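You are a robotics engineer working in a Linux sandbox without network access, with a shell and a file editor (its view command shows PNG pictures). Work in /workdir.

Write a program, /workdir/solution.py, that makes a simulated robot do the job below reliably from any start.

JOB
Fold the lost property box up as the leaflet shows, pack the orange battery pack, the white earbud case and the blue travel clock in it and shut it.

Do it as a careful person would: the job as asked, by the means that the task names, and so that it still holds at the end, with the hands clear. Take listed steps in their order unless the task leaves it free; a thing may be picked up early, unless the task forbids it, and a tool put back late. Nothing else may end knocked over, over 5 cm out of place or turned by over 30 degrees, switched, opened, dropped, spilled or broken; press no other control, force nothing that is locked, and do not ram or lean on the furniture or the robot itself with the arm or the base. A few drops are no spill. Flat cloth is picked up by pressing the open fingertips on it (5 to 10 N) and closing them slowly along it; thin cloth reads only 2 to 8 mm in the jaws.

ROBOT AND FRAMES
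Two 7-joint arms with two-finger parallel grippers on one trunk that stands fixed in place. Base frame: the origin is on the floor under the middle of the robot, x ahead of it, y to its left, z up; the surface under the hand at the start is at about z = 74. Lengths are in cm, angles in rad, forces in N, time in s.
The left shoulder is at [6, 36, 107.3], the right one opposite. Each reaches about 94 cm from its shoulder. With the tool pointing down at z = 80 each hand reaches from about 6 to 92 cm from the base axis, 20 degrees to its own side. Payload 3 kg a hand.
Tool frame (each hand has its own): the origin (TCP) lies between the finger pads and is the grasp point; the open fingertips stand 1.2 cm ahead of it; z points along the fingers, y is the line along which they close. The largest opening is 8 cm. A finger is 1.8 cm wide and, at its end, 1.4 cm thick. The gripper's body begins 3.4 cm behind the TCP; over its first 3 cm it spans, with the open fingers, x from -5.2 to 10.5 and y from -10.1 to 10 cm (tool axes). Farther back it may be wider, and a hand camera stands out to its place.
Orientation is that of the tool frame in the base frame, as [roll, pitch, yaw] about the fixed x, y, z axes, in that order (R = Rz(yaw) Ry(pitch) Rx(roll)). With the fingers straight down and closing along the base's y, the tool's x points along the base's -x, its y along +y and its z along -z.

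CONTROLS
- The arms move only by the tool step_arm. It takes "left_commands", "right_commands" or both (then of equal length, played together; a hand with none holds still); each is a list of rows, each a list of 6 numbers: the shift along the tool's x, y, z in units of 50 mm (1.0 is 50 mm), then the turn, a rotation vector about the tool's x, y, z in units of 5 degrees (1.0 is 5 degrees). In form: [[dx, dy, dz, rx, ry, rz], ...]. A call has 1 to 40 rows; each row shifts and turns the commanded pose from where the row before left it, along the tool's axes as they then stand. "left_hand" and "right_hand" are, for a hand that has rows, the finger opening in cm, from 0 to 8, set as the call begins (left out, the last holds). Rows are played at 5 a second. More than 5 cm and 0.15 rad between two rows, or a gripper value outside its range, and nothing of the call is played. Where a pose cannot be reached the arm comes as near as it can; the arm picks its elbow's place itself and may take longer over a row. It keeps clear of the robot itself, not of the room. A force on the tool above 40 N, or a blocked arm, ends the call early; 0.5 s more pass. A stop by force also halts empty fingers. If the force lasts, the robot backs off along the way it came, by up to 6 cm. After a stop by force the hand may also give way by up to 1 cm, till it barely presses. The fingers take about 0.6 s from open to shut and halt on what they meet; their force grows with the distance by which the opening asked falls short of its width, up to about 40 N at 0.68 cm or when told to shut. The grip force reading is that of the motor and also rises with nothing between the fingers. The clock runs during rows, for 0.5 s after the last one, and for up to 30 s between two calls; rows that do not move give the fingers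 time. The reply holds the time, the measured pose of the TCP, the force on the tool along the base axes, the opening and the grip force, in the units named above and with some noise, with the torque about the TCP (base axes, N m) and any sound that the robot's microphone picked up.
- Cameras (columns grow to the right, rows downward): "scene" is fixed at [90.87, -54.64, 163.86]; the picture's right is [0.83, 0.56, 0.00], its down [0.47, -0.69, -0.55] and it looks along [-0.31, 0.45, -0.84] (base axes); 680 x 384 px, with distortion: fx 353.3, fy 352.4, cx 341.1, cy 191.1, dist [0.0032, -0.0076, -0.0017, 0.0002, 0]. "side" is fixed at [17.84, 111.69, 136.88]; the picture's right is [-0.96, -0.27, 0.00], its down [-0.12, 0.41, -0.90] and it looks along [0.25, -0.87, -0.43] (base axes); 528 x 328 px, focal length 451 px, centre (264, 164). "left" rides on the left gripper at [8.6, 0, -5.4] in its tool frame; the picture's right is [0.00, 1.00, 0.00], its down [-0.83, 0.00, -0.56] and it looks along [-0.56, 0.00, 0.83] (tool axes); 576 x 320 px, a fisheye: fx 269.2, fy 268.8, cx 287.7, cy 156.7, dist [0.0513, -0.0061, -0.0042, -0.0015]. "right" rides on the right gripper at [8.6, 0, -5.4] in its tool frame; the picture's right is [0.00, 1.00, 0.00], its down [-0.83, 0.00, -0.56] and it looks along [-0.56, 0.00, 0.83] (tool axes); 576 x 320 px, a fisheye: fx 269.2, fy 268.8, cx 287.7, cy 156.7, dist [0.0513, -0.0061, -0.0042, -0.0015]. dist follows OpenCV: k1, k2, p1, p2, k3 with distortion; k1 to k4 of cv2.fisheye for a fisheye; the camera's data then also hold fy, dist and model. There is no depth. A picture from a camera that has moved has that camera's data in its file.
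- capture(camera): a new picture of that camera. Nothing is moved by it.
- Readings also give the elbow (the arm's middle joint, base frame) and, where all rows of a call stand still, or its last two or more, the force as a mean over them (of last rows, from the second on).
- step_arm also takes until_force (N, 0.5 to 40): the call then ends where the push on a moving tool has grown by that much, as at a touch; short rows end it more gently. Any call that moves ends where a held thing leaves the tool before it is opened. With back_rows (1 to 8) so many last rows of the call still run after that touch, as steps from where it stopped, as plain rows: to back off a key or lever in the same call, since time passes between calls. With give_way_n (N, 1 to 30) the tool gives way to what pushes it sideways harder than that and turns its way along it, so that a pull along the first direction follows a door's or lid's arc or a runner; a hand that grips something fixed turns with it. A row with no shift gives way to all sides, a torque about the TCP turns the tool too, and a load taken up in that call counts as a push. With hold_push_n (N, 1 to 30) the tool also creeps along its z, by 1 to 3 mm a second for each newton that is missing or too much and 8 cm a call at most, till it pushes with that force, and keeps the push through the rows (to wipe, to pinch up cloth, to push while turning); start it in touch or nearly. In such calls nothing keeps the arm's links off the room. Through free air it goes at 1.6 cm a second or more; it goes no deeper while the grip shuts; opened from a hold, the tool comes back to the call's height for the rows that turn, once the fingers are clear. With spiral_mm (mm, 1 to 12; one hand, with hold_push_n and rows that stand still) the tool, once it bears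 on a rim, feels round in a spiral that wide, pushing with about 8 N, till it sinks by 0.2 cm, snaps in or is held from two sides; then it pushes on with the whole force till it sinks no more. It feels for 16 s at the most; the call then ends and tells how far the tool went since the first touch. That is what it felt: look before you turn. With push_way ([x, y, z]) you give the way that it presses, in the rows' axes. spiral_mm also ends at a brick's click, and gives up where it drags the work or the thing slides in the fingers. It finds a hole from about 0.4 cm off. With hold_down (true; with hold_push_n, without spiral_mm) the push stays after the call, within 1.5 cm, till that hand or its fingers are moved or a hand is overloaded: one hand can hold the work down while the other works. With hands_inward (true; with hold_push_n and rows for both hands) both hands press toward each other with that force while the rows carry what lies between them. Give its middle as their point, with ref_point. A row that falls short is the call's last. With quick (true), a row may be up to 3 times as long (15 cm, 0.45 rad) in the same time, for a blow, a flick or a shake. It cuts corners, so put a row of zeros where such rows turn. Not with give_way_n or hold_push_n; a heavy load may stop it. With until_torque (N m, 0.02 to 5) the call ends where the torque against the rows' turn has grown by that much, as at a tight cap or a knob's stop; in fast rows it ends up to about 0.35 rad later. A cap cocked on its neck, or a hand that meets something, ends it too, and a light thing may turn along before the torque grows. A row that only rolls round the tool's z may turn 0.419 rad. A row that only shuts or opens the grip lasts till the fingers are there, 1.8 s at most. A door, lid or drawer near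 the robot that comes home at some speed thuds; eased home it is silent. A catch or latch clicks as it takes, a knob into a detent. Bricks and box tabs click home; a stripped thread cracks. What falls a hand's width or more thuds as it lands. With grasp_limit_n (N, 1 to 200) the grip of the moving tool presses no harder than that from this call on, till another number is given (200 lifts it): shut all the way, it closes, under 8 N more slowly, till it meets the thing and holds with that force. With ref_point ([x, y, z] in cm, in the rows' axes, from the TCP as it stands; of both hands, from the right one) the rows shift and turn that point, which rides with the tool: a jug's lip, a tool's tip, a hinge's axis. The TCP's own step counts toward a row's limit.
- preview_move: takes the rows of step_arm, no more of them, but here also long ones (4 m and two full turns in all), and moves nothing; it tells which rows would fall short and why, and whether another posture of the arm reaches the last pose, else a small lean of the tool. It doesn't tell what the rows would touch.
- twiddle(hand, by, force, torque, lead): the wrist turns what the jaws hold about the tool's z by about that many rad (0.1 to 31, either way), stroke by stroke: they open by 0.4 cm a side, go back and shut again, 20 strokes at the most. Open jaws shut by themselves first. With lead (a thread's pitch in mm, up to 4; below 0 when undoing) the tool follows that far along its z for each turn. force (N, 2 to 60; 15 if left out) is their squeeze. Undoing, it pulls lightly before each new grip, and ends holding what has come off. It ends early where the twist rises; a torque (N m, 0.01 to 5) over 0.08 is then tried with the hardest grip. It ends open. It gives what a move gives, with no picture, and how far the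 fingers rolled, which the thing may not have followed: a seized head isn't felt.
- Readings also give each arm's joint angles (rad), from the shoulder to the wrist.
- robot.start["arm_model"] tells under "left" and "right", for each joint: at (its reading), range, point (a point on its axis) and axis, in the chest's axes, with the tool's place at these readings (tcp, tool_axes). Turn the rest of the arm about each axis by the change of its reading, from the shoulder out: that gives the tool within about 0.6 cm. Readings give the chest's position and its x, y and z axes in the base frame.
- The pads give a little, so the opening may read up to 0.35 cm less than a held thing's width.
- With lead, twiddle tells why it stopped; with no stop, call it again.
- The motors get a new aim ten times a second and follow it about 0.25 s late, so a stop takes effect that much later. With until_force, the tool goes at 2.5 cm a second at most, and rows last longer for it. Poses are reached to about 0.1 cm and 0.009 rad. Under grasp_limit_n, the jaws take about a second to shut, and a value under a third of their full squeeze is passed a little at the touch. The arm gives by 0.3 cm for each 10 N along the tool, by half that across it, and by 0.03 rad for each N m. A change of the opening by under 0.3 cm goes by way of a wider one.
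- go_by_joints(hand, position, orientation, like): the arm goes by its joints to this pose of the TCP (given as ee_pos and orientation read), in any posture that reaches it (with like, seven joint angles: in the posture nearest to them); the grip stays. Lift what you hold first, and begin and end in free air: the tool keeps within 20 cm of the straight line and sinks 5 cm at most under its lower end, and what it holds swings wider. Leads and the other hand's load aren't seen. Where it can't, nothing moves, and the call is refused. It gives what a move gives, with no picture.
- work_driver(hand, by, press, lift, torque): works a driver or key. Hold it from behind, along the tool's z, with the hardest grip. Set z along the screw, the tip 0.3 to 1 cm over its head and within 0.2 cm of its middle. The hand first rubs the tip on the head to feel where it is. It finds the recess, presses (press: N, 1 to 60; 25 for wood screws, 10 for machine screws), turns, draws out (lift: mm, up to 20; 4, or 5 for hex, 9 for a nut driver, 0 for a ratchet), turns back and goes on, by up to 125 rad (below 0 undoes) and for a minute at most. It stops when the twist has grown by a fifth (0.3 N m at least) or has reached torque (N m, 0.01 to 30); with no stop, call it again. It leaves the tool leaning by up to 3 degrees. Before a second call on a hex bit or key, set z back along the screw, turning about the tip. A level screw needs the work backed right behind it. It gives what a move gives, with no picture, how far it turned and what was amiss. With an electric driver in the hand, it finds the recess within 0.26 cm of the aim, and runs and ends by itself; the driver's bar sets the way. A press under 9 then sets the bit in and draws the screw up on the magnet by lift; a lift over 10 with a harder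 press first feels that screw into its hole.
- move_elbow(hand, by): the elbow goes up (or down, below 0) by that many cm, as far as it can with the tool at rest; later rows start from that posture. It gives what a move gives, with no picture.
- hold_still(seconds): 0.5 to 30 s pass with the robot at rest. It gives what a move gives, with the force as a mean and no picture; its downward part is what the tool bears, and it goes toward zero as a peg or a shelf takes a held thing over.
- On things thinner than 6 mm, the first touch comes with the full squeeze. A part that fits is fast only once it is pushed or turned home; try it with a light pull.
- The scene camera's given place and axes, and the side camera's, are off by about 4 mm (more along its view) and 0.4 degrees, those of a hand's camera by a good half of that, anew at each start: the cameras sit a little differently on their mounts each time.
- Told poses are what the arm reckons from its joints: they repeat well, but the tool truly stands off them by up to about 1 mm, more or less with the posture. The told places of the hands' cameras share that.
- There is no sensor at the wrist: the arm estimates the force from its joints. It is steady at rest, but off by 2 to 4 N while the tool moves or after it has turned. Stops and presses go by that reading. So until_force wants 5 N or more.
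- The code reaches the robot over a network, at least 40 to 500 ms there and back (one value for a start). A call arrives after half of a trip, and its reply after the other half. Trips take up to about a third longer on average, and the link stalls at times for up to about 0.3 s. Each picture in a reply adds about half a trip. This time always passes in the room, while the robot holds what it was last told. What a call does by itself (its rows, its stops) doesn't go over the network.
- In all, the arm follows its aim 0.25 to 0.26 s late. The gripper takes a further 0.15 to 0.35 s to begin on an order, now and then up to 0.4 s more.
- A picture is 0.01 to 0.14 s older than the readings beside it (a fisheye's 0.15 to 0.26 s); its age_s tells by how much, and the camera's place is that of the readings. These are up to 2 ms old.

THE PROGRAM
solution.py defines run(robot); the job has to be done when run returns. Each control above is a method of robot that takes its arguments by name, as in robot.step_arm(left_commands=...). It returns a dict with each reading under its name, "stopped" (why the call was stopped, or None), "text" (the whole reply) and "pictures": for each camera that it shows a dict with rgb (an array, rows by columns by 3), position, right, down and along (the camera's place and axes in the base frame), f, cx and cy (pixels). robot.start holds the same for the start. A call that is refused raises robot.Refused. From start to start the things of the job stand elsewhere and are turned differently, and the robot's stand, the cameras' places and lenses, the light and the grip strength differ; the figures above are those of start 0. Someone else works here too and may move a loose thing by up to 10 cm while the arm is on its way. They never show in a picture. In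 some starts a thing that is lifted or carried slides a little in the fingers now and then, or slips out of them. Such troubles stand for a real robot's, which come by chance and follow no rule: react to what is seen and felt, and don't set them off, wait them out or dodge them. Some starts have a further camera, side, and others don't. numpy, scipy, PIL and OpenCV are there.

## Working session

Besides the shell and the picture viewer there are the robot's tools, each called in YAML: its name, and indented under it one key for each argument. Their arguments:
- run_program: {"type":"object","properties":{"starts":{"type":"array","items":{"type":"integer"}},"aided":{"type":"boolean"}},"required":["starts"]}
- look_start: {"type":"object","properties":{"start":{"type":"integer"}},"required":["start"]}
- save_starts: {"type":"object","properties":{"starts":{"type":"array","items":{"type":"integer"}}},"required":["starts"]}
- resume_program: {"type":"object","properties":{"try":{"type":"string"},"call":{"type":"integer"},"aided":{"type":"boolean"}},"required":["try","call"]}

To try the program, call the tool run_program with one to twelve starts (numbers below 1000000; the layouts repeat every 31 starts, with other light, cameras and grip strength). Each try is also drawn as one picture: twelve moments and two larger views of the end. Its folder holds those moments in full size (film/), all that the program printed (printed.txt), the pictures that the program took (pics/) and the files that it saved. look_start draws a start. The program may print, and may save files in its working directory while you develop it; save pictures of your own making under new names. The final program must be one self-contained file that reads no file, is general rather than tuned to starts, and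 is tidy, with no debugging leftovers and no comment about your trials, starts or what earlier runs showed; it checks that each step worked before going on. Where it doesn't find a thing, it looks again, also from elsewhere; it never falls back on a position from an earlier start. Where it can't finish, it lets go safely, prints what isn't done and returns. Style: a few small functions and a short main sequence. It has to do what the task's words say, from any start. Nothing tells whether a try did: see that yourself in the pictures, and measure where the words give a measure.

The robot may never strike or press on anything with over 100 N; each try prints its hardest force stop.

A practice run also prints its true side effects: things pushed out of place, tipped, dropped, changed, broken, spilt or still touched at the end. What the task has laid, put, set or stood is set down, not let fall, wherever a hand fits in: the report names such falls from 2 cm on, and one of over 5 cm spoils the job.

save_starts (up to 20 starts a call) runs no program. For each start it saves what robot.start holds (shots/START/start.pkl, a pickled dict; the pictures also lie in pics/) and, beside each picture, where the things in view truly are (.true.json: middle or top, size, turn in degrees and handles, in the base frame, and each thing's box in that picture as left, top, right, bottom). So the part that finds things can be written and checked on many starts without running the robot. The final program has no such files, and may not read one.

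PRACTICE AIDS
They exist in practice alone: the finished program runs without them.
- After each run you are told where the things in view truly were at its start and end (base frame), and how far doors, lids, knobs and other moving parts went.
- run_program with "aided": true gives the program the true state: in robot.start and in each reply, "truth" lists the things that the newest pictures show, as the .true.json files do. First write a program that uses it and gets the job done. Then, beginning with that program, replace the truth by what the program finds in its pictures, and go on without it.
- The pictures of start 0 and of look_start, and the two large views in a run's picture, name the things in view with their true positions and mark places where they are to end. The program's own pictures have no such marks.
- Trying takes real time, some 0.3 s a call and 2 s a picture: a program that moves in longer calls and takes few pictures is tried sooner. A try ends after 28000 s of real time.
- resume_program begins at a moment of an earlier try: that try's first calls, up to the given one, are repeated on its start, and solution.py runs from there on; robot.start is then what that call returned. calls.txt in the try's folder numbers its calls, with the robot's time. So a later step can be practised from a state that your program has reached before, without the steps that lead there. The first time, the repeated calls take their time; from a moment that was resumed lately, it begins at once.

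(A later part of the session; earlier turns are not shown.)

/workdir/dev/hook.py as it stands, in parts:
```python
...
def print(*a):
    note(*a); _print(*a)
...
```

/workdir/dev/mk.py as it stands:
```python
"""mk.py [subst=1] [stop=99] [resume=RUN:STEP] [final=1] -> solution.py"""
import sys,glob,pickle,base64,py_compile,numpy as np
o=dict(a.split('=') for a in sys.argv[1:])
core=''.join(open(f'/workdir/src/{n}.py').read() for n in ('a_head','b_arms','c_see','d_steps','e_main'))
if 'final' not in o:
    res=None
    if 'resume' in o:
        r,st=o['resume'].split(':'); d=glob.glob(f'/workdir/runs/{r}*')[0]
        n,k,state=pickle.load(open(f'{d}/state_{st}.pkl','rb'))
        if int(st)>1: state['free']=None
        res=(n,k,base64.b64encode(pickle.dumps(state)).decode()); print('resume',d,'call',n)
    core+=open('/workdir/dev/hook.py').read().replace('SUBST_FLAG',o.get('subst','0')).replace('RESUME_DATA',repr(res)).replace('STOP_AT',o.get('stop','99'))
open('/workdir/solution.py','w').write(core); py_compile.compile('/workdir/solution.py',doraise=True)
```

```bash
cd /workdir && cat src/d_steps.py
```

```text
# ---------------------------------------------------------------- handling the card

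class Hinge:
    """A point on a panel's crease, and the edge of a shut hand's fingertips that works the panel."""

    def __init__(self, box, u, v, outward, cam, lv=0):
        self.box, self.spot, self.cam, self.lv = box, vec(u, v), cam, lv
        self.outward = vec(cos(outward), sin(outward))
        self.toe = (-0.9 * cos(outward - cam), 0, 1.2)

    def pose(self, out, h, lean):
        lu, lv = self.outward * lean
        return self.box.pose(*(self.spot + self.outward * out), h, self.cam, lu, lv + self.lv, self.toe)

    def arc(self, angle, radius, lean):
        """On the panel's underside when the panel is folded up by that angle."""
        return self.pose(radius * cos(angle) + 0.1 * sin(angle), 0.1 + radius * sin(angle) - 0.1 * cos(angle), lean)


def hold_down(arms, hand, box, u, v, *attitude):
    arms.go(hand, arms.raised(hand), box.pose(u, v, 9, *attitude), grip=0)
    arms.go(hand, box.pose(u, v, 1.0, *attitude))
    arms.press(hand, 23, hold_down=True)


def ease_up(arms, hand):
    arms.go(hand, arms.shifted(hand, Z * 2.5), step=0.3, slack=2.5)
    arms.go(hand, arms.raised(hand, 12))


def pinch(arms, hand, pose_at, height, opening, thickness):
    """Comes down over an upright wall and grips it."""
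    arms.go(hand, arms.raised(hand), pose_at(9), grip=opening)
    arms.go(hand, pose_at(height))
    width = arms.grip(hand, 0, grasp_limit_n=200)
    if not thickness[0] < width < thickness[1]:
        raise Trouble(f'the {hand} hand holds {width:.2f} cm where it expected a wall')


def pinch_side(arms, hand, box, side, end, flare=0):
    def pose_at(h):
        return box.pose(side * (HALF_U + (h - 0.1) * tan(flare)), 5.8 * end, h, 180 - 90 * end, flare * side, 26 * end)
    pinch(arms, hand, pose_at, 3.2, 4.5, (0.05, 0.5))


def pinch_front(arms, box, lean=0):
    pinch(arms, box.front, lambda h: box.pose(0, 8.2, h, 180, lean), 3.0, 4, (0.4, 1.0))


def let_go(arms, hand, opening=4):
    arms.grip(hand, opening)
    arms.go(hand, arms.raised(hand, 12))


def tipping(arms, hand, box, u, angle):
    """The path of a hand that holds the box and tips it about the line at u on the table."""
    axis = np.cross(Z, box.axes[:, 0] * np.sign(u))
    return [turned(arms.aim[hand], box.point(u, 0), axis, t) for t in np.linspace(0, angle, 2 + int(angle / 3))]


def tip_back(arms, hand, up):
    arms.play({hand: up[::-1]}, until_force=20)
    if np.linalg.norm(arms.aim[hand][0] - up[0][0]) > 0.6:
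        raise Trouble('the wall has slipped in the fingers')


def reach_under(arms, hand, hinge, length):
    """Brings the fingertips under a panel that stands out over the table's edge."""
    arms.go(hand, arms.raised(hand), hinge.pose(length + 1.8, 9, 25), hinge.pose(length + 1.8, -2.3, 25),
            hinge.pose(length - 0.8, -2.3, 25), grip=0)


def crease(arms, hand, hinge, length, over, overhanging, lean=10):
    """Folds a panel well past upright and keeps it there a while, since it springs back."""
    def pose(out, h):
        return hinge.pose(out, h, lean * np.clip(1 - out / (length - 1.3), 0, 1))

    def arc(t):
        radius = length - 1.2
        return pose(radius * cos(t) + 0.1 * sin(t), 0.1 + radius * sin(t) - 0.1 * cos(t))

    if overhanging:
        reach_under(arms, hand, hinge, length)
        rise = [hinge.arc(t, length - np.interp(t, [0, 90], [0.8, 1.2]), np.interp(t, [0, 90], [25, lean]))
                for t in range(-15, 91, 15)]
    else:
        arms.go(hand, arms.raised(hand), pose(length + 0.8, 9), pose(length + 0.8, 0.45), grip=0)
        rise = [pose((length - 0.1) * cos(t), max(0.45, length * sin(t) - 1.1)) for t in range(15, 86, 10)]
    arms.go(hand, *rise, step=1.5)
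    arms.go(hand, *map(arc, np.linspace(90, over, 9)), step=1.0)
    arms.wait(5)
    arms.go(hand, *map(arc, np.linspace(over, 70, 7)), pose(length - 1.3, length - 1), pose(length - 1.3, 10), step=1.5)


def leaning_in(hand, point, cam):
    """A pose with the fingertips on the point, leaning toward the shoulder where it is far out."""
    away = (point - shoulder(hand))[:2]
    lean = min(25.0, max(0.0, np.linalg.norm(away) - REACH) * 2.8)
    return BASE.pose(point[0], point[1], point[2] - TABLE, cam, *(-unit(away) * lean))


def drag_spot(hand, box, goal, v, edge):
    def room(u):
        ends = [frame.point(u, v) for frame in (box, goal)]
        return min(min(p[0] - edge, REACH + 3 - np.linalg.norm(p - shoulder(hand))) for p in ends) - 0.3 * abs(u)
    return max(range(-6, 7, 2), key=room), v


def drag(arms, box, goal, edge):
    """Slides the flat blank under a fingertip of each hand, aiming past the goal since they slip."""
    lanes = {box.front: 5.5, box.back: -25.5}
    length = max(np.linalg.norm(box.point(0, v) - goal.point(0, v)) for v in lanes.values())
    goal = box.toward(goal, 1 + 2 / max(length, 4))
    spots = {hand: drag_spot(hand, box, goal, v, edge) for hand, v in lanes.items()}

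    def poses(frame, h):
        return {hand: leaning_in(hand, frame.point(*spot, h), 180) for hand, spot in spots.items()}

    arms.both({hand: [arms.raised(hand, 15), poses(box, 14)[hand], poses(box, 0.8)[hand]] for hand in spots}, grip=0)
    arms.play({hand: arms.way(hand, pose, step=0.1) for hand, pose in poses(box, -0.05).items()}, pressing=True)
    path = [poses(box.toward(goal, share), -0.05) for share in np.linspace(0, 1, 7 + int(length / 0.3))]
    arms.play({hand: [step[hand] for step in path] for hand in spots}, pressing=True, until_force=20)
    arms.both({hand: [arms.shifted(hand, Z * 3)] for hand in spots})


def carry_box(arms, hand, box, goal):
    """Slides the box to the goal by the wall that the hand holds."""
    angle, shift = wrap(goal.course - box.course), goal.origin - box.origin
    n = 2 + int(max(np.linalg.norm(shift), abs(angle)) / 2)
    path = []
    for k in range(1, n + 1):
        share = (1 - cos(180 * k / n)) / 2
        p, R = turned(arms.aim[hand], box.origin, Z, angle * share)
        path.append((p + shift * share + Z * 0.15 * min(1, 5 * share, 5 - 5 * share), R))
    arms.play({hand: path})


# ---------------------------------------------------------------- the folds

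def start_far_side(arms, box, extra):
    """Holds the far side flat and lifts the rest, so that the side stays a little off the table."""
    front, back = box.front, box.back
    arms.both({front: [arms.raised(front), box.pose(-10, 14, 13, 90)], back: [arms.raised(back), box.pose(10, -14, 13, 230)]})
    hinge, length = Hinge(box, HALF_U, 3, 180, 0), 2 * HALF_U + WALL
    reach_under(arms, front, hinge, length)
    hold_down(arms, back, box, HALF_U + 2.7, -7, 250, 10, -8)
    lift = [hinge.arc(t, length - 0.8, 25) for t in np.linspace(-4, 36 + extra, 14)]
    arms.go(front, *lift)
    arms.wait(3)
    arms.go(front, *lift[:3:-1], hinge.pose(length + 3, 2, 25))
    ease_up(arms, back)


def fold_side(arms, box, side, over, overhanging):
    """Side 1 is the far one, side -1 the near one, which stands out over the table's edge."""
    holder, worker = (box.front, box.back)[::side]
    arms.both({worker: [arms.raised(worker), box.pose(15 * side, -13 * side, 12, 90 + 90 * side)],
               holder: [arms.raised(holder), box.pose(-7 * side, 15 * side, 12, 180 - 90 * side)]})
    hold_down(arms, holder, box, *{1: (-7, 6, 90, 12, 13), -1: (7, -5, 285, 0, -19)}[side])
    crease(arms, worker, Hinge(box, HALF_U * side, -7.3 * side, 90 - 90 * side, 90 + 90 * side, -2 - side), WALL, over, overhanging)
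    ease_up(arms, holder)


def fold_ear(arms, box, side, end, over):
    """Swings an ear in while the other hand steadies the side that it hangs on."""
    worker, holder = (box.front, box.back)[::end]
    cam = 180 - 70 * end

    def pose(t, gap, h=3.0):
        facing = cos(cam) * side * cos(t) + sin(cam) * end * sin(t)
        off = gap + 0.1 + 0.9 * abs(facing) + 1.8 * math.sqrt(max(0, 1 - facing ** 2))
        return box.pose(side * (9.85 - 4 * sin(t) + off * cos(t)), end * (8.03 + 4 * cos(t) + off * sin(t)), h, cam,
                        np.interp(t, [0, 60], [-8, 0]) if side > 0 else 0, 10 * end)

    arms.go(worker, arms.raised(worker), pose(-25, 1.5, 10), grip=0)
    pinch_side(arms, holder, box, side, -end, 5)
    arms.go(worker, pose(-25, 1.5))
    arms.go(worker, *[pose(t, 0) for t in np.linspace(-12, over, 14)], step=1.2)
    arms.wait(5)
    arms.go(worker, *[pose(t, 0.3) for t in np.linspace(over, 55, 7)], step=1.5)
    arms.go(worker, arms.raised(worker, 12))
    let_go(arms, holder)


def scoop(arms, hand, holder, box, hinge, length):
    """The holder tips the box, so that the other hand gets under the end of a flat panel."""
    up = tipping(arms, holder, box, -HALF_U, 18)
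    arms.go(hand, arms.raised(hand, 12), hinge.pose(length + 3, 12, 28), hinge.pose(length + 3, 2.6, 28), grip=0)
    arms.play({holder: up})
    arms.go(hand, hinge.pose(length - 1.2, 2.6, 28))
    tip_back(arms, holder, up)


def raise_front_wall(arms, box):
    hinge = Hinge(box, 7, HALF_V, 90, 90)
    scoop(arms, box.front, box.back, box, hinge, 10.65)
    arms.go(box.front, *[hinge.arc(t, 9.75 - t / 180, 28 - t / 9) for t in range(22, 93, 7)], step=1.5)
    arms.wait(3)
    arms.go(box.front, hinge.pose(9, 9, 10), step=1.5)


def roll_inner_wall(arms, box):
    """One finger backs the front wall while the other rolls the inner wall over and down."""
    def pose(v, h, lean, opening=5.6):
        return box.pose(-1, v, h, 180, 0, lean, (0, (opening - 0.4) / 2, 1.2))

    hand = box.front
    arms.go(hand, arms.raised(hand, 13), pose(26, 12, 20), pose(26, 2.5, 43), grip=5.6)
    for place in ((18, 2.5, 43), (15, 4.6, 43), (12, 4.8, 43), (10, 4.5, 43), (8.65, 4.2, 43), (8.65, 3.9, 31), (8.65, 3.6, 20)):
        arms.go(hand, pose(*place), step=1.0, turn=4)
    for place in ((8.65, 3.1, 15, 5.1), (8.65, 2.6, 10, 4.6), (8.65, 2.2, 7, 4.0), (8.65, 1.9, 5, 3.4),
                  (8.65, 1.9, 2, 2.6), (8.6, 1.9, 0, 1.8), (8.6, 1.9, 0, 1.1)):
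        path = [between(hand, arms.aim[hand], pose(*place), share) for share in (1 / 3, 2 / 3, 1, 1)]
        arms.play({hand: path}, place[3], grasp_limit_n=25)
    arms.grip(hand, 0, grasp_limit_n=30)


def press_tabs_home(arms, box, clicks):
    """The fingers push the double wall down, and slide on till the palm presses it, till the tabs click."""
    hand = box.front
    for depth in (0.5, 0.25, 0.1, 0.1):
        arms.grip(hand, 0, grasp_limit_n=5)
        try:
            arms.go(hand, box.pose(-1, 8.2, depth), step=0.05, pressing=True, slack=2.5)
            if arms.clicks < clicks:
                arms.wait(6)
            arms.go(hand, (arms.pose(hand)[0], arms.aim[hand][1]), step=0.15)
        except Trouble as trouble:
            print(f'pressing the tabs home: {trouble}')
        if arms.clicks >= clicks:
            break
        arms.grip(hand, 0, grasp_limit_n=200)
    let_go(arms, hand, 3)


def raise_back_wall(arms, box):
    """Swings the back wall up with the lid on it, while the front hand holds the front wall."""
    hinge, length = Hinge(box, 6, -HALF_V, 270, 270), 25.95
    pinch_front(arms, box)
    scoop(arms, box.back, box.front, box, hinge, length)
    sweep = [hinge.arc(t, length - 1.3 - t / 75, 28 + t * 14 / 90) for t in range(10, 91, 10)]
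    arms.go(box.back, *sweep, step=2)
    arms.wait(4)
    arms.go(box.back, *sweep[:0:-1], hinge.pose(30, 9, 32), hinge.pose(30, 26, 30), step=2)
    let_go(arms, box.front)


def fold_flap(arms, box, rise):
    """Grips the flap of the raised lid and folds it while laying the lid back on the table."""
    def pose(rise, angle, out=2.8):
        v = -HALF_V - 21.35 * cos(rise) - out * cos(rise + angle)
        return box.pose(0, v, 0.1 + 21.35 * sin(rise) + out * sin(rise + angle), 180, 0, rise + angle - 90)

    hand = box.back
    pinch_front(arms, box)
    arms.go(hand, pose(rise, 0, 8), grip=8)
    arms.go(hand, pose(rise, 0))
    if arms.grip(hand, 0) < 0.05:
        raise Trouble('the flap is not between the fingers')
    arms.go(hand, *[pose(rise + (2 - rise) * k, 120 * k) for k in np.linspace(0, 1, 12)], holding=True)
    arms.wait(5)
    arms.go(hand, pose(2, 105), pose(2, 90), pose(2, 75))
    arms.grip(hand, 5)
    arms.go(hand, pose(2, 75, 9), arms.raised(hand, 14))
    let_go(arms, box.front)


def start_far_wing(arms, box, extra):
    """Holds the far wing flat and tips the box, so that the wing stays a little off the table."""
    pinch_front(arms, box, -10)
    hold_down(arms, box.back, box, WING_U + 2.3, WING_V, 250, 10, -8)
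    up = tipping(arms, box.front, box, 9.5, 43 + extra)
    arms.play({box.front: up})
    arms.wait(3)
    tip_back(arms, box.front, up)
    ease_up(arms, box.back)
    let_go(arms, box.front)


def fold_wing(arms, box, side, over):
    front, back = box.front, box.back
    cam = 90 + 90 * side
    arms.both({back: [arms.raised(back, 13), box.pose(13 * side, WING_V - 12, 14, cam)],
               front: [arms.raised(front, 13), box.pose(-6.5 * side, WING_V + 13, 13, 110)]})
    hold_down(arms, front, box, *{1: (-6, -15.3, 135, -4, 6), -1: (7, -16, 100, 6, 10)}[side])
    crease(arms, back, Hinge(box, WING_U * side, WING_V - 3, 90 - 90 * side, cam, -3), WING, over, side < 0, 16 - 3 * side)
    ease_up(arms, front)


def lid_point(angle, out, off=0.0):
    """(v, h) on the lid when it has swung by that angle; the back wall stands up first."""
    wall = min(90, 0.76 * angle)
    return vec(-HALF_V - 5.23 * cos(wall) - out * cos(angle) - off * sin(angle),
               0.1 + 5.23 * sin(wall) + out * sin(angle) - off * cos(angle))


def behind_lid(box, angle, gap=0.1):
    lu = np.interp(angle, [130, 157], [0, 8])
    out, lean = np.interp(angle, [72, 100, 135], [10, 12, 12.5]), np.interp(angle, [100, 150, 170], [42, 35, 31])
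    return box.pose(2, *lid_point(angle, out, gap), 270, lu, -lean, TOE)


def lift_lid(arms, box, start):
    """The front hand lifts the lid by its flap, and the back hand takes it over."""
    def on_flap(angle, out=2.9):
        way = angle + np.interp(angle, [2, 30], [88, 68])
        return box.pose(-3, *(lid_point(angle, LID) + out * vec(-cos(way), sin(way))), 180, 0, way - 90, (0, 0, 0))

    front, back = box.front, box.back
    arms.aside(back)
    arms.go(front, arms.raised(front, 15), on_flap(start, 13), grip=8)
    arms.go(front, on_flap(start))
    if arms.grip(front, 0) < 0.05:
        raise Trouble('the flap is not between the fingers')
    arms.go(front, *map(on_flap, np.linspace(start, 80, 13)), holding=True)
    arms.go(back, behind_lid(box, 80, 14), behind_lid(box, 80, 0.3), grip=0)
    arms.grip(front, 3)
    arms.go(front, on_flap(80, 10))
    swing_lid(arms, box, [behind_lid(box, t) for t in np.linspace(80, 135, 10)])


def take_up_lid(arms, box):
    """For a lid that has sprung back half way: the back wall has to stand before the wings come down."""
    def behind_wall(gap, h):
        return box.pose(2, -HALF_V - gap, h, 270, 0, -42, TOE)

    arms.aside(box.back)
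    arms.go(box.back, behind_wall(16, 14), behind_wall(8, 4.4), grip=0)
    swing_lid(arms, box, [behind_wall(4, 4.4), behind_wall(0.2, 4.4), behind_wall(0.2, 5.6), behind_lid(box, 135)])


def swing_lid(arms, box, path):
    """The back hand swings the lid on, while the front hand keeps the box from sliding."""
    def before_wall(gap):
        return box.pose(0, 8.65 + gap, 4.2, 90, 0, 30, TOE)

    arms.go(box.front, box.pose(0, 14, 22, 135, 0, 30), box.pose(0, 14, 12, 90, 0, 30), before_wall(5), before_wall(0), grip=7)
    arms.go(box.back, *path, step=1.2)
    arms.go(box.front, before_wall(6))


def tuck_flap(arms, box):
    """The front hand bends the flap in while the back hand lowers the lid."""
    def toe(v, h):
        return box.pose(-1.5, v, h, 90, -10, 36, TOE)

    front, back = box.front, box.back
    arms.go(front, toe(16, 10), grip=0)
    arms.go(back, *[behind_lid(box, t) for t in np.linspace(135, 157, 6)], step=2)
    arms.go(front, toe(11, 9.8), toe(9, 9.2), toe(7.5, 8.6), toe(6.2, 8.4), step=0.7)
    angles, marks = np.linspace(157, 167, 8), [157, 164, 167]
    arms.play({back: [behind_lid(box, t) for t in angles],
               front: [toe(np.interp(t, marks, [6.2, 6.6, 7.0]), np.interp(t, marks, [8.4, 7.3, 7.0])) for t in angles]})
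    arms.go(front, toe(19, 13))
    arms.go(back, *[behind_lid(box, t) for t in np.linspace(167, 171, 4)])
    ease_up(arms, back)


def press_lid(arms, box):
    hand = box.front
    arms.go(hand, arms.raised(hand, 14), box.pose(0, 5.8, 13, 90), box.pose(0, 5.8, 9, 90), grip=0)
    arms.go(hand, box.pose(0, 5.8, 5.35, 90), step=0.2, until_force=20)
    arms.wait(2)
    ease_up(arms, hand)
```

```bash
cd /workdir && sed -i 's/for hand in spots}, pressing=True, until_force=20)/for hand in spots}, pressing=True)/' src/d_steps.py && diff src/d_steps.py src_bak_v3/d_steps.py; cat src/e_main.py
```

```text
124c124
<     arms.play({hand: [step[hand] for step in path] for hand in spots}, pressing=True)
---
>     arms.play({hand: [step[hand] for step in path] for hand in spots}, pressing=True, until_force=20)


# ---------------------------------------------------------------- what is known

TRAY = ['floor', 'near side', 'far side', 'front wall']
COVER = ['back wall', 'lid', 'flap', 'near wing', 'far wing']
PACKING = {'orange battery pack': (0, -5.0), 'white earbud case': (4.5, 1.7), 'blue travel clock': (-4.6, 1.8)}


class Job:
    """The table, the box and the things as they were last seen."""

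    def __init__(self, robot):
        self.arms = Arms(robot)
        self.offsets = {hand: np.zeros(6) for hand in HANDS}
        self.angles, self.trusted, self.things, self.sizes = {}, list(PANELS), {}, dict(THINGS)
        self.box = self.edge = self.free = self.views = None

    def take(self, hand):
        return take(self.arms, hand, self.offsets[hand])

    def take_both(self, poses):
        for hand in HANDS:
            self.arms.untwist(hand, 1.6)
        self.arms.both({hand: [self.arms.raised(hand, 15)] for hand in HANDS})
        self.arms.both({hand: [pose] for hand, pose in poses.items()}, grip=8)
        self.views = [self.take(hand) for hand in HANDS]
        for hand in HANDS:
            self.arms.untwist(hand)
        return self.views

    def look(self, middle=-5):
        """Finds the box anew with the cameras of both hands."""
        for height in (31, 42, 36):
            box = self.box
            try:
                self.take_both({box.front: camera_over(box, -6, middle + 17, height),
                                box.back: camera_over(box, -6, middle - 17, height)})
            except Trouble as trouble:
                print(f'looking for the box: {trouble}')
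                self.arms.back_off()
                continue
            found, share = fit_box(self.views, box, self.angles, self.trusted)
            if share < 0.7:
                guess = search_box(self.views, self.angles, box.course + np.arange(-40, 41, 4))
                found, share = max((found, share), fit_box(self.views, guess, self.angles, self.trusted), key=lambda fit: fit[1])
            if share > 0.4:
                self.box = found
                return
        raise Unfinished('the box is not to be seen')

    def measure(self, ranges):
        self.angles.update(fit_creases(self.views, self.box, self.angles, ranges))

    def angle(self, name, least=0, most=110):
        self.measure({name: (least, most)})
        return self.angles[name]

    def lid_swing(self, share=1.0):
        """The back wall's angle and that share of the lid's."""
        self.measure({'back wall': (0, 90), 'lid': (0, 100)})
        return self.angles['back wall'] + self.angles['lid'] * share

    def achieve(self, what, act, done, middle=-5, tries=3):
        """Acts and looks until the look shows that it is done. `act` is told how often it has failed."""
        for n in range(tries):
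            try:
                act(n)
            except Trouble as trouble:
                print(f'{what}: {trouble}')
                self.arms.back_off()
            self.look(middle)
            if done():
                return
        raise Unfinished(f'could not {what}')


def survey(job):
    """Finds the blank, the table's edge, the free places on the table and the things."""
    views = []
    for x, y, h in ((37, 28, 48), (54, 22, 42), (46, 36, 44), (44, 16, 50)):
        views += job.take_both({hand: camera_over(BASE, x, y * SIDE[hand], h) for hand in HANDS})
        if len(views) > 2:
            fits = [fit_box(views, search_box(views, {}, course + np.arange(-60, 61, 4)), {}, job.trusted) for course in (90, 270)]
            job.box, share = max(fits, key=lambda fit: fit[1])
            if share > 0.5:
                break
    else:
        raise Unfinished('the flat box is not to be seen')
    job.edge = find_edge(views[:2], job.box)
    job.free = free_table(views, job.box, job.edge)
    for name in THINGS:
        misfit, middle, course = spot(job, views, name)
        if misfit < 4:
            job.things[name] = Frame(middle, course)


def calibrate(job):
    """Learns how each hand's camera sits on its mount from three views of the flat blank."""
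    box = job.box
    places = [{box.front: (u, 12 + turn / 12, h, 15, 180 - turn), box.back: (u, -24 - turn / 12, h, 15, 180 + turn)}
              for u, h, turn in ((-5, 34, 0), (0, 24, 45), (-2, 30, 85))]
    pairs = [job.take_both({hand: camera_over(box, *place) for hand, place in both.items()}) for both in places]
    for hand, views in zip(HANDS, zip(*pairs)):
        if fit_box(views, box, {}, job.trusted, calibrate=True)[1] > 0.7:
            job.offsets[hand] = views[0].offset


# ---------------------------------------------------------------- the things

def spot(job, views, name):
    matches = [find_thing(view, name, THINGS[name], (job.edge - 2, job.edge + 55), (-80, 80)) for view in views]
    return min(matches, key=lambda match: match[0])


def nearer_hand(point):
    return 'left' if point[1] > 0 else 'right'


def look_at_thing(job, hand, name, point):
    """Finds the thing from above: lying flat, on its narrow side, or askew close to where it was left."""
    away, (length, width, height) = point - shoulder(hand), THINGS[name]
    beyond = max(0, np.linalg.norm(away) - 68)
    x, y, _ = point - unit(away) * beyond - X * 6
    job.arms.go(hand, job.arms.raised(hand, 15))
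    job.arms.go(hand, camera_over(BASE, x, y, 27, max(-10, 15 - 1.5 * beyond)), grip=8)
    view = job.take(hand)
    for size, most in ((THINGS[name], 2), ((length, height, width), 2.5), (THINGS[name], 7)):
        misfit, middle, course = find_thing(view, name, size, point[0] + vec(-18, 18), point[1] + vec(-18, 18))
        plain = size == THINGS[name] and misfit < 2
        if plain or misfit < most and name in job.things and np.linalg.norm(middle - job.things[name].origin) < 8:
            job.sizes[name] = size
            return Frame(middle, course)
    return None


def locate(job, name):
    """Looks for the thing where it was last seen and then all over the table. Returns the hand over it."""
    places = [job.things[name].origin] if name in job.things else []
    places += [BASE.point(job.edge + x, y) for y in (-36, -12, 36, 12, -58, 58) for x in (10, 28)]
    for place in places:
        hand = nearer_hand(place)
        job.arms.aside(*[other for other in HANDS if other != hand])
        for _ in range(4):
            thing = look_at_thing(job, hand, name, place)
            if thing is None:
                break
            job.things[name], moved, place = thing, np.linalg.norm(thing.origin - place), thing.origin
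            if moved < 2.5:
                return hand
    raise Unfinished(f'the {name} is not to be seen')


def outline(job, name):
    length, width, _ = job.sizes[name]
    return job.things[name].place(rim(strip(width / 2, -length / 2, length / 2))[0])


def obstacles(job, name):
    """Points of the box's walls and of the other things, each with the room that a finger needs beside them."""
    card = job.box.place(np.vstack([points for points, _, _ in folded(job.angles).values()]))
    return [(card[card[:, 2] > TABLE + 1], 3.4)] + [(outline(job, other), 2.1) for other in job.things if other != name]


def clearance(job, name, shift=0):
    """How far the thing would be from all obstacles and the table's edge after that shift."""
    thing, (length, width, _) = job.things[name], job.sizes[name]
    middle, points = thing.origin + shift, np.vstack([points for points, _ in obstacles(job, name)])
    across, along, _ = abs((points - middle) @ thing.axes).T
    return min(np.maximum(across - width / 2, along - length / 2).min(), middle[0] - job.edge)


def best_grip(job, name):
    """The frame (v toward the camera), the span and the gap beside the fingers of the grip that leaves them most room."""
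    thing, (length, width, height) = job.things[name], job.sizes[name]

    def gap(frame, span):
        room = 1.6
        for points, finger in obstacles(job, name):
            across, along, _ = abs((points - frame.origin) @ frame.axes).T
            room = across[along < 1.4].min(initial=span / 2 + finger + room) - span / 2 - finger
        return room

    course = wrap(thing.course, 180, 90 if length == width else 180)
    grips = [(Frame(thing.point(0, v), course), width) for v in ((0, -2, 2) if length > 7 else (0,))]
    if length < 7 and height < HEADROOM:
        grips.append((Frame(thing.origin, wrap(course + 90, 180, 180)), length))
    frame, span = max(grips, key=lambda grip: min(0.6, gap(*grip)))
    return frame, span, gap(frame, span)


def draw_closer(arms, hand, middle, height):
    """Draws a thing that lies far out toward the shoulder, under the tip of a leaning hand."""
    away, distance = unit(middle - shoulder(hand)), np.linalg.norm(middle - shoulder(hand))

    def toe(out, h):
        lean = np.interp(out, [REACH, FARTHEST], [12, 38])
        return BASE.pose(*(shoulder(hand) + away * out)[:2], h, heading(away), *(-lean * away[:2]), TOE)

    out = min(distance, FARTHEST)
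    end = REACH - (distance - out)
    arms.go(hand, toe(end - 10, 16), toe(end, 9), toe(out, height + 2), toe(out, height + 0.6), grip=0)
    arms.go(hand, toe(out, height - 0.25), step=0.1, pressing=True)
    arms.go(hand, toe(end, height - 0.25), step=0.3, pressing=True)
    arms.go(hand, toe(end, 9), toe(end - 10, 16))


def draw_clear(job, hand, name):
    """Draws the thing into the open under a fingertip, which also lays it flat if it leans on a wall."""
    arms, middle = job.arms, job.things[name].origin
    ways = [vec(cos(angle), sin(angle), 0) for angle in range(0, 360, 15)]
    way = max(ways, key=lambda way: sum(clearance(job, name, way * length) for length in (1, 2, 3, 4)))
    cam = wrap(heading(way), 180, 180)
    arms.go(hand, leaning_in(hand, middle + Z * 11, cam), leaning_in(hand, middle + Z * 8, cam), grip=0)
    if arms.go(hand, leaning_in(hand, middle + Z * 1.2, cam), step=0.3, until_force=6):
        arms.go(hand, arms.shifted(hand, way * 4), step=0.25, slack=6, hold_push_n=6)
    arms.go(hand, arms.raised(hand, 12))


def tip_over(job, hand, name, cam):
    """Lets go of a thing that stands on its narrow side and strokes it over, toward the side with more room."""
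    arms, middle = job.arms, job.things[name].origin
    way = max((Frame(middle, cam).axes[:, 0] * side for side in SIDES), key=lambda way: clearance(job, name, way * 3))
    above, *stroke = [leaning_in(hand, middle + way * out + Z * h, wrap(heading(way), 180, 180))
                      for out, h in ((-2.5, 9), (-2.5, 2.1), (-1.9, 2.1), (-0.4, 3.7), (1.2, 4.1))]
    let_go(arms, hand)
    arms.go(hand, above, grip=0)
    arms.go(hand, *stroke, step=0.4, until_force=15)
    arms.go(hand, arms.raised(hand, 12))


def reach_down(arms, hand, frame, opening):
    """Brings the open fingers down, as low as the walls of the box let the hand come. Returns whether that is low enough."""
    above, near, low = (leaning_in(hand, frame.point(0, 0, h), frame.course) for h in (9, 5.8, 0.35))
    arms.go(hand, above, near, grip=opening)
    if arms.go(hand, low, step=0.4, until_force=12):
        if arms.pose(hand)[0][2] > TABLE + 1.3 + TIP[2]:
            arms.go(hand, above)
            return False
        arms.go(hand, arms.shifted(hand, Z * 0.2))
    return True


def pick(job, name):
    """Grips the thing. Returns the hand, and the thing's middle with the grip's heading."""
    arms, hand = job.arms, locate(job, name)
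    if np.linalg.norm(job.things[name].origin - shoulder(hand)) > REACH + 3.5:
        draw_closer(arms, hand, job.things[name].origin, job.sizes[name][2])
        hand = locate(job, name)
    frame, span, gap = best_grip(job, name)
    hemmed_in = gap < -1.4 or clearance(job, name) < 0
    if hemmed_in or not reach_down(arms, hand, frame, min(7.6, span + 2 * max(0.35, gap))):
        if hemmed_in or gap < 1.5:
            draw_clear(job, hand, name)
        raise Trouble(f'the fingers had no room beside the {name}')
    width = arms.grip(hand, 0, grasp_limit_n=30)
    standing = abs(width - THINGS[name][2]) < 0.5
    if standing and THINGS[name][1] > HEADROOM:
        tip_over(job, hand, name, frame.course)
        raise Trouble(f'the {name} stood too tall for the box')
    if abs(width - span) > 0.6 and not standing:
        raise Trouble(f'the {name} is not gripped where it was seen')
    return hand, Frame(job.things[name].origin, frame.course)


def move_thing(job, name, goal_of, high, low):
    """Carries the thing to the frame that `goal_of` gives for the hand, or else puts it back.

    The heights are those of the fingertips on the way and as they let go.
    """
    def over(frame, h):
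        p, R = turned(grip, held.origin, Z, wrap(frame.course - held.course))
        return vec(*(p + frame.origin - held.origin)[:2], TABLE + TIP[2] + h), R

    def set_down(frame, h):
        arms.go(hand, over(frame, 3.6), holding=True)
        arms.go(hand, over(frame, h), step=0.3, holding=True, until_force=12)
        arms.grip(hand, arms.width(hand) + 0.9, grasp_limit_n=200)
        arms.go(hand, arms.raised(hand, 12))

    arms = job.arms
    hand, held = pick(job, name)
    grip, width, goal = arms.aim[hand], arms.width(hand), goal_of(hand)
    try:
        arms.go(hand, arms.shifted(hand, Z * 2), step=0.5)
        arms.go(hand, over(held, high), over(goal, high), step=2, holding=True)
        if arms.width(hand) < min(width, THINGS[name][1]) - 1:
            raise Trouble(f'the {name} has slipped out')
        set_down(goal, low)
    except Trouble:
        if abs(arms.width(hand) - width) < 0.5:
            arms.go(hand, arms.raised(hand, high + TIP[2]), over(held, high))
            set_down(held, 0.45)
        raise
    finally:
        job.things[name] = Frame(arms.pose(hand)[0], job.things[name].course + goal.course - held.course)


def work_place(job):
    """Where the blank is folded: its near side stands out over the table's edge."""
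    mirror = job.box.mirror
    return Frame((job.edge + 10, -mirror * (1 + (job.edge - 35) / 4)), 90 * mirror)


def work_area(job):
    """For each cell of the table, how far it is from all that the box and the fingers will sweep."""
    goal, swept = work_place(job), 0
    for share in np.linspace(0, 1, 9):
        swept = swept | footprint(job.box.toward(goal, share), folded({}), PLAN)
    u, v, _ = np.moveaxis((PLAN - goal.origin) @ goal.axes, 2, 0)
    swept |= (u < 14) & (v > -35) & (v < 38) | (u < 18) & (v > -15) & (v < 38)
    return cv2.distanceTransform(1 - swept, cv2.DIST_L2, 5) / PLAN_DENSITY


def parking_place(job, hand, name):
    """The nearest free place outside the work area, with room for the fingers and the hand above them."""
    def widened(cells, x, y):
        return cv2.dilate(cells.astype(np.uint8), np.ones((x * PLAN_DENSITY, y * PLAN_DENSITY), np.uint8)) > 0

    taken, clutter = ~job.free | (work_area(job) < 0.5), ~job.free & (PLAN[..., 0] > job.edge + 35)
    for other, thing in job.things.items():
        distance = np.linalg.norm(PLAN - thing.origin, axis=2)
        taken |= (distance < THINGS[other][0] / 2 + 1) & (other != name)
        clutter &= distance > 8
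    reach = np.linalg.norm(PLAN - shoulder(hand), axis=2)
    cost = np.linalg.norm(PLAN - job.things[name].origin, axis=2) + 5 * np.maximum(0, reach - REACH)
    cost[widened(taken, 10, 9) | widened(clutter, 8, 22) | (reach > REACH + 3)] = np.inf
    if np.isinf(cost.min()):
        raise Unfinished(f'there is no free place for the {name}')
    return Frame(PLAN.reshape(-1, 3)[cost.argmin()], 180)


def in_the_way(job, name):
    cells = np.round((outline(job, name) - PLAN[0, 0])[:, :2] * PLAN_DENSITY).astype(int)
    return work_area(job)[cells[:, 0], cells[:, 1]].min() < 0.1


def clear_the_table(job):
    for name in THINGS:
        if name not in job.things:
            locate(job, name)
    for name in THINGS:
        for _ in range(5):
            if not in_the_way(job, name):
                break
            try:
                move_thing(job, name, lambda hand: parking_place(job, hand, name), 3.9, 0.45)
            except Trouble as trouble:
                print(f'moving the {name} aside: {trouble}')
                job.arms.back_off()
                locate(job, name)
        else:
            raise Unfinished(f'could not move the {name} aside')


def is_packed(job, name, anywhere):
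    """Whether the thing is in its place, or with `anywhere` in any place that lets the lid come down."""
    place = job.box.point(*PACKING[name])
    matches = [find_thing(view, name, THINGS[name], place[0] + vec(-9, 9), place[1] + vec(-9, 9), 0.2) for view in job.views]
    if any(misfit < 3 and np.linalg.norm(middle - place) < 1.6 for misfit, middle, _ in matches):
        return True
    locate(job, name)
    u, v, _ = ((outline(job, name) - job.box.origin) @ job.box.axes).T
    inside = abs(u).max() < 8.5 and -7.8 < v.min() and v.max() < 6.8 and job.sizes[name][2] < HEADROOM
    return inside and (anywhere or np.linalg.norm(job.things[name].origin - place) < 1.2)


def pack_thing(job, name, anywhere):
    def place(_):
        return Frame(job.box.point(*PACKING[name]), heading(-job.box.axes[:, 0]))

    job.achieve(f'pack the {name}', lambda _: move_thing(job, name, place, 7, 1), lambda: is_packed(job, name, anywhere), 0, 8)


def pack(job):
    *first, last = PACKING
    slide_box(job, job.edge + 11, 2)
    for name in PACKING:
        pack_thing(job, name, name == last)
    for name in first:
        if not is_packed(job, name, True):
            pack_thing(job, name, True)


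# ---------------------------------------------------------------- the steps of the leaflet

def to_work_place(job):
    def is_there():
        return job.box.near(goal, 2, 2) and abs(job.box.origin[0] - goal.origin[0]) < 0.7

    goal = work_place(job)
    if not is_there():
        job.achieve('slide the blank to the edge', lambda _: drag(job.arms, job.box, goal, job.edge), is_there, tries=8)


def bring_blank(job):
    job.look()
    to_work_place(job)
    calibrate(job)
    job.look()


def slide_box(job, x, y):
    goal = Frame((x, y * job.box.mirror), 90 * job.box.mirror)

    def act(_):
        job.arms.aside(job.box.back)
        pinch_front(job.arms, job.box)
        carry_box(job.arms, job.box.front, job.box, goal)
        let_go(job.arms, job.box.front)
        job.box = goal

    if not job.box.near(goal, 0.8, 2):
        job.achieve('slide the box', act, lambda: job.box.near(goal, 0.8, 2))


def fold_sides(job):
    def lift(n):
        if n > 0:
            to_work_place(job)
        start_far_side(job.arms, job.box, 4 * n)

    def fold(n):
        overhanging = side < 0 and job.angles.get(name, 0) < 20
        if n > 0 and overhanging:
            to_work_place(job)
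        fold_side(job.arms, job.box, side, 160 + 4 * n, overhanging)
        job.angles[name] = 90

    job.trusted = ['front wall', 'inner wall'] + COVER
    job.achieve('lift the far side', lift, lambda: job.angle('far side') > 5)
    for side in SIDES:
        name = f'{SIDES[side]} side'
        job.achieve(f'fold the {name} up', fold, lambda: job.angle(name) > 84)


def fold_ears(job):
    for side, end, over, least in ((1, -1, 163, 85), (-1, -1, 163, 85), (-1, 1, 147, 76), (1, 1, 147, 76)):
        name = f'{SIDES[side]} {ENDS[end]} ear'
        job.angles[name] = 90
        job.achieve(f'fold the {name} in', lambda n: fold_ear(job.arms, job.box, side, end, over + 5 * n),
                    lambda: job.angle(name) > least)


def fold_front(job):
    def act(_):
        job.arms.aside(job.box.front)
        pinch_side(job.arms, job.box.back, job.box, 1, -1)
        raise_front_wall(job.arms, job.box)
        roll_inner_wall(job.arms, job.box)
        let_go(job.arms, job.box.back)
        job.arms.aside(job.box.back)
        press_tabs_home(job.arms, job.box, both_tabs)

    both_tabs = job.arms.clicks + 2
    job.trusted = TRAY + COVER
    job.angles.update({name: 90 for name in PANELS if name not in COVER + ['floor']})
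    job.achieve('roll the front wall over', act, lambda: job.arms.clicks >= both_tabs)


def to_lid_place(job):
    """Slides the tray to where both hands can work the lid, with the near wing out over the table's edge."""
    slide_box(job, job.edge + 10, np.interp(job.edge, [35, 45, 55], [26, 18, 14]))


def fold_back(job):
    def rise():
        return job.lid_swing(LID / (LID + WALL))

    def raise_wall(_):
        to_lid_place(job)
        raise_back_wall(job.arms, job.box)
        job.angles['back wall'] = 30

    def fold(n):
        if n > 0 and rise() < 18:
            job.achieve('raise the back wall', raise_wall, lambda: rise() > 18, -12)
        fold_flap(job.arms, job.box, rise())
        job.angles.update({'back wall': 0, 'lid': 1, 'flap': 68})

    job.trusted = TRAY
    job.achieve('raise the back wall', raise_wall, lambda: rise() > 18, -12)
    job.achieve('fold the flap', fold, lambda: job.angle('flap') > 55, -12)


def fold_wings(job):
    def fold(n):
        to_lid_place(job)
        if side > 0 and job.angles.get(name, 0) < 30:
            start_far_wing(job.arms, job.box, 4 * n)
            job.look(-12)
        fold_wing(job.arms, job.box, side, 160 + 4 * n)
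        job.angles[name] = 90

    for side in SIDES:
        name = f'{SIDES[side]} wing'
        job.achieve(f'fold the {name} up', fold, lambda: job.angle(name) > 86, -12)


def shut(job):
    def resting_swing():
        job.arms.wait(6)
        job.look(0)
        return job.lid_swing()

    def close(n):
        arms, swing = job.arms, resting_swing() if n else 2
        if swing < 75:
            slide_box(job, min(job.edge + 14, 66), 17)
            lift_lid(arms, job.box, max(2, swing))
        else:
            take_up_lid(arms, job.box)
        tuck_flap(arms, job.box)
        job.angles.update({'back wall': 88, 'lid': 88, 'flap': 90})

    def is_down(least):
        return job.lid_swing() >= least and max(sticking_out(view, job.box, job.angles) for view in job.views) < 0.02

    job.achieve('close the lid', close, lambda: is_down(168), 0)
    job.achieve('press the lid shut', lambda _: press_lid(job.arms, job.box), lambda: is_down(178), 0)


STEPS = [
    ('finding the box and the things', survey),
    ('making room', clear_the_table),
    ('bringing the blank to the edge', bring_blank),
    ('the sides', fold_sides),
    ('the ears', fold_ears),
    ('the front wall', fold_front),
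    ('the back wall and the flap', fold_back),
    ('the wings', fold_wings),
    ('packing', pack),
    ('shutting the lid', shut),
]


def run(robot):
    job = Job(robot)
    for n, (_, step) in enumerate(STEPS):
        try:
            step(job)
        except Exception as reason:
            print(f'Stopped: {reason}. Not done: ' + ', '.join(what for what, _ in STEPS[n:]) + '.')
            job.arms.back_off()
            return
    print('The box is folded, packed and shut.')
```

```bash
cd /workdir && cat src/a_head.py src/b_arms.py
```

```text
"""Folds the lost property box as its leaflet shows, packs the three things and shuts it.

Lengths are in cm and angles in degrees. Places on the box are (u, v, h): u across it, away from
the robot; v along it, from the lid toward the front wall; h above the table. The hand on the
side of the front wall is the box's front hand, the other one its back hand.
"""
import functools
import itertools
import math
import re

import cv2
import numpy as np
from scipy.optimize import least_squares
from scipy.spatial.transform import Rotation

X, Z = np.eye(3)[::2]
HANDS = ('left', 'right')
SIDE = {'left': 1, 'right': -1}
TABLE = 74.0                    # height of the table top
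REACH = 78.0                    # level distance from the shoulder that an upright hand reaches well
FARTHEST = 88.5                 # and that the tip of a far-leaning hand reaches
TIP = (0, 0, 1.2)               # middle of the fingertips, in the tool frame
TOE = (-0.9, 0, 1.2)            # their edge on the side away from the camera
CAMERA = np.array([8.6, 0, -5.4])

HALF_U, HALF_V, WALL, LID, WING = 9.6, 8.45, 5.2, 16.2, 4.5
WING_U, WING_V, HEADROOM = 9.2, -23.45, 4.8
THINGS = {                      # length, width, height
    'orange battery pack': (8.2, 4.2, 2.0),
    'white earbud case': (5.8, 4.4, 2.2),
    'blue travel clock': (5.2, 5.2, 1.8),
}


class Trouble(Exception):
    """A move or a look did not go as planned; the step may be tried again."""


class Unfinished(Exception):
    """A step could not be done."""


# ---------------------------------------------------------------- geometry

def vec(*values):
    return np.array(values, float)


def unit(v):
    return v / np.linalg.norm(v)


def sin(angle):
    return math.sin(math.radians(angle))


def cos(angle):
    return math.cos(math.radians(angle))


def tan(angle):
    return math.tan(math.radians(angle))


def heading(v):
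    return math.degrees(math.atan2(v[1], v[0]))


def wrap(angle, middle=0, period=360):
    return (angle - middle + period / 2) % period + middle - period / 2


def spin(axis, angle):
    return Rotation.from_rotvec(unit(axis) * math.radians(angle)).as_matrix()


def turned(pose, point, axis, angle):
    R = spin(axis, angle)
    return point + R @ (pose[0] - point), R @ pose[1]


def shoulder(hand):
    return vec(6, 36 * SIDE[hand], TABLE)


class Frame:
    """Axes (u, v, h) on the table. They are mirrored where v points to the robot's right."""

    def __init__(self, origin, course):
        self.origin, self.course = vec(origin[0], origin[1], TABLE), course
        v = vec(cos(course), sin(course), 0)
        self.mirror = 1 if v[1] > 0 else -1
        self.axes = np.column_stack([np.cross(v, Z) * self.mirror, v, Z])
        self.front, self.back = HANDS[::self.mirror]

    def point(self, u, v, h=0):
        return self.origin + self.axes @ vec(u, v, h)

    def place(self, local):
        return self.origin + np.asarray(local) @ self.axes.T

    def toward(self, other, share):
        return Frame(self.origin + (other.origin - self.origin) * share,
                     self.course + wrap(other.course - self.course) * share)

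    def near(self, other, distance, angle):
        return (np.linalg.norm(self.origin - other.origin) < distance
                and abs(wrap(self.course - other.course)) < angle)

    def pose(self, u, v, h, cam=180, lu=0, lv=0, at=TIP):
        """The tool's point `at` on (u, v, h), its camera toward `cam`, leaning by lu and lv."""
        z = -unit(self.axes @ vec(tan(lu), tan(lv), 1))
        x = self.axes @ vec(cos(cam), sin(cam), 0)
        x = unit(x - z * (x @ z))
        R = np.column_stack([x, np.cross(z, x), z])
        return self.point(u, v, h) - R @ (vec(*at) * vec(1, self.mirror, 1)), R


BASE = Frame((0, 0), 90)


# ---------------------------------------------------------------- moving the arms

def split(hand, R):
    """An orientation as a lean and a heading within the range of that hand's wrist."""
    axis = np.cross(-Z, R[:, 2])
    lean = axis * math.acos(min(1.0, -R[2, 2])) / max(np.linalg.norm(axis), 1e-9)
    return lean, wrap(heading(Rotation.from_rotvec(-lean).apply(R[:, 0])), 180 - 45 * SIDE[hand])


def between(hand, a, b, share):
    (lean_a, head_a), (lean_b, head_b) = split(hand, a[1]), split(hand, b[1])
    lean = Rotation.from_rotvec(lean_a + (lean_b - lean_a) * share).as_matrix()
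    return a[0] + (b[0] - a[0]) * share, lean @ spin(Z, head_a + (head_b - head_a) * share) @ np.diag([1., -1, -1])


def rows_of(start, path):
    rows = []
    for (p, R), (q, S) in zip([start] + path, path):
        turn = Rotation.from_matrix(R.T @ S).as_rotvec(degrees=True)
        rows.append(np.r_[R.T @ (q - p) / 5, turn / 5].tolist())
    return rows


class Arms:
    """Plays paths of tool poses, each a (position, rotation) pair, and checks that they arrive."""

    def __init__(self, robot):
        self.robot, self.readings, self.clicks = robot, robot.start, 0
        self.aim, self.last_moved = {}, []
        self.settle(*HANDS)

    def settle(self, *hands):
        self.aim.update({hand: self.pose(hand) for hand in hands})

    def pose(self, hand):
        R = Rotation.from_euler('xyz', self.readings[hand + '_orientation']).as_matrix()
        return vec(*self.readings[hand + '_ee_pos']), R

    def width(self, hand):
        return self.readings[hand + '_gripper_width']

    def call(self, name, **arguments):
        try:
            reply = getattr(self.robot, name)(**arguments)
        except self.robot.Refused as refusal:
            raise Trouble(f'{name} was refused: {refusal}') from None
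        if 'left_ee_pos' in reply:
            self.readings = reply
        self.clicks += sum(line.count('click') for line in reply['text'].splitlines() if 'heard' in line)
        return reply

    def wait(self, seconds):
        self.call('hold_still', seconds=seconds)

    def way(self, hand, *poses, step=3.0, turn=7.0):
        """Rows from the present aim through the poses, slowing down before each."""
        a, path = self.aim[hand], []
        for b in poses:
            (lean_a, head_a), (lean_b, head_b) = split(hand, a[1]), split(hand, b[1])
            angle = math.hypot(math.degrees(np.linalg.norm(lean_b - lean_a)), head_b - head_a)
            length = np.linalg.norm(b[0] - a[0])
            n = max(1, math.ceil(length / step), math.ceil(angle / turn))
            marks = list(range(1, n)) + ([n - 0.4, n - 0.1] if length / n > 1.2 else []) + [n]
            path += [between(hand, a, b, mark / n) for mark in marks]
            a = b
        return path

    def play(self, paths, grip=None, pressing=False, holding=False, slack=0.9, **options):
        """With `pressing`, the hands keep their aim beyond the place where they stand.

        With `holding`, the path is given up when something leaves the fingers.
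        Returns whether it ended at a touch that `until_force` asked for.
        """
        self.last_moved = list(paths)
        while any(paths.values()):
            n = min(40, max(map(len, paths.values())))
            parts = {hand: (path + (path[-1:] or [self.aim[hand]]) * n)[:n] for hand, path in paths.items()}
            arguments = {hand + '_commands': rows_of(self.aim[hand], part) for hand, part in parts.items()}
            if grip is not None:
                arguments.update({hand + '_hand': float(min(grip, 8)) for hand in paths})
            stopped = self.call('step_arm', **arguments, **options)['stopped']
            if stopped and 'as much as was asked' in stopped:
                self.settle(*paths)
                return True
            if stopped and (holding or 'left the tool' not in stopped):
                self.settle(*HANDS)
                raise Trouble(stopped)
            if stopped:
                self.settle(*paths)
                row = min(n, int(re.search(r'row (\d+)', stopped)[1]))
                paths = {hand: self.way(hand, parts[hand][row - 1]) + path[row:] for hand, path in paths.items()}
                continue
            self.aim.update({hand: part[-1] for hand, part in parts.items()})
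            miss, hand = max((np.linalg.norm(self.aim[hand][0] - self.pose(hand)[0]), hand) for hand in paths)
            if miss > slack:
                self.settle(*HANDS)
                raise Trouble(f'the {hand} hand fell short by {miss:.1f} cm')
            paths = {hand: path[n:] for hand, path in paths.items()}
        if not pressing:
            self.settle(*paths)
        return False

    def go(self, hand, *poses, grip=None, step=3.0, turn=7.0, **options):
        return self.play({hand: self.way(hand, *poses, step=step, turn=turn)}, grip, **options)

    def both(self, poses, grip=None):
        self.play({hand: self.way(hand, *route) for hand, route in poses.items()}, grip)

    def grip(self, hand, opening, **options):
        self.play({hand: [self.aim[hand]] * 5}, opening, **options)
        return self.width(hand)

    def shifted(self, hand, by):
        return self.aim[hand][0] + by, self.aim[hand][1]

    def raised(self, hand, height=10):
        return self.shifted(hand, Z * max(0, TABLE + height - self.aim[hand][0][2]))

    def press(self, hand, force, rows=4, **options):
        down = self.aim[hand][1].T @ -Z
        self.play({hand: [self.aim[hand]] * rows}, slack=2.5, hold_push_n=force, push_way=down.tolist(), **options)

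    def untwist(self, hand, most=0.6):
        """Undoes the twist that the arm gathers as it works, and a wrist bent backward, with the hand in free air."""
        q = self.readings[hand + '_joint angles']
        if abs(q[2]) > most or q[5] < -0.4:
            place = self.raised(hand, 20)[0]
            self.call('go_by_joints', hand=hand, position=place.tolist(), orientation=list(self.readings[hand + '_orientation']),
                      like=[q[0] + q[2], abs(q[1]), 0, q[3], 0, abs(q[5]), q[6] + q[4]])
            self.settle(hand)

    def aside(self, *hands):
        """Raises the hands and takes them out to their own sides."""
        self.both({hand: [self.raised(hand, 15), BASE.pose(48, 44 * SIDE[hand], 24)] for hand in hands})

    def back_off(self):
        """Lets go of any card and draws both hands out along their fingers, the working one first."""
        for hand in sorted(HANDS, key=lambda hand: hand not in self.last_moved):
            opening = max(2.5, self.width(hand) + 0.9) if self.width(hand) > 0.04 else 0
            for move in (lambda: self.grip(hand, opening, grasp_limit_n=200),
                         lambda: self.go(hand, self.shifted(hand, -self.aim[hand][1][:, 2] * 5), step=1, slack=3),
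                         lambda: self.untwist(hand, 1.6),
                         lambda: self.go(hand, self.raised(hand, 15))):
                try:
                    move()
                except Trouble as trouble:
                    print(f'while backing off: {trouble}')
```

```bash
cd /workdir && sed -i 's/is_there, tries=8)/is_there, tries=12)/' src/e_main.py && python3 dev/mk.py final=1 && cp solution.py tmp/final_v4.py && rm -rf src_bak_v4 && cp -r src src_bak_v4 && diff tmp/final_v3.py tmp/final_v4.py; python3 -c "import ast;ast.parse(open('solution.py').read());print('ok')"
```

```text
741c741
<     arms.play({hand: [step[hand] for step in path] for hand in spots}, pressing=True, until_force=20)
---
>     arms.play({hand: [step[hand] for step in path] for hand in spots}, pressing=True)
1376c1376
<         job.achieve('slide the blank to the edge', lambda _: drag(job.arms, job.box, goal, job.edge), is_there, tries=8)
---
>         job.achieve('slide the blank to the edge', lambda _: drag(job.arms, job.box, goal, job.edge), is_there, tries=12)
ok
```

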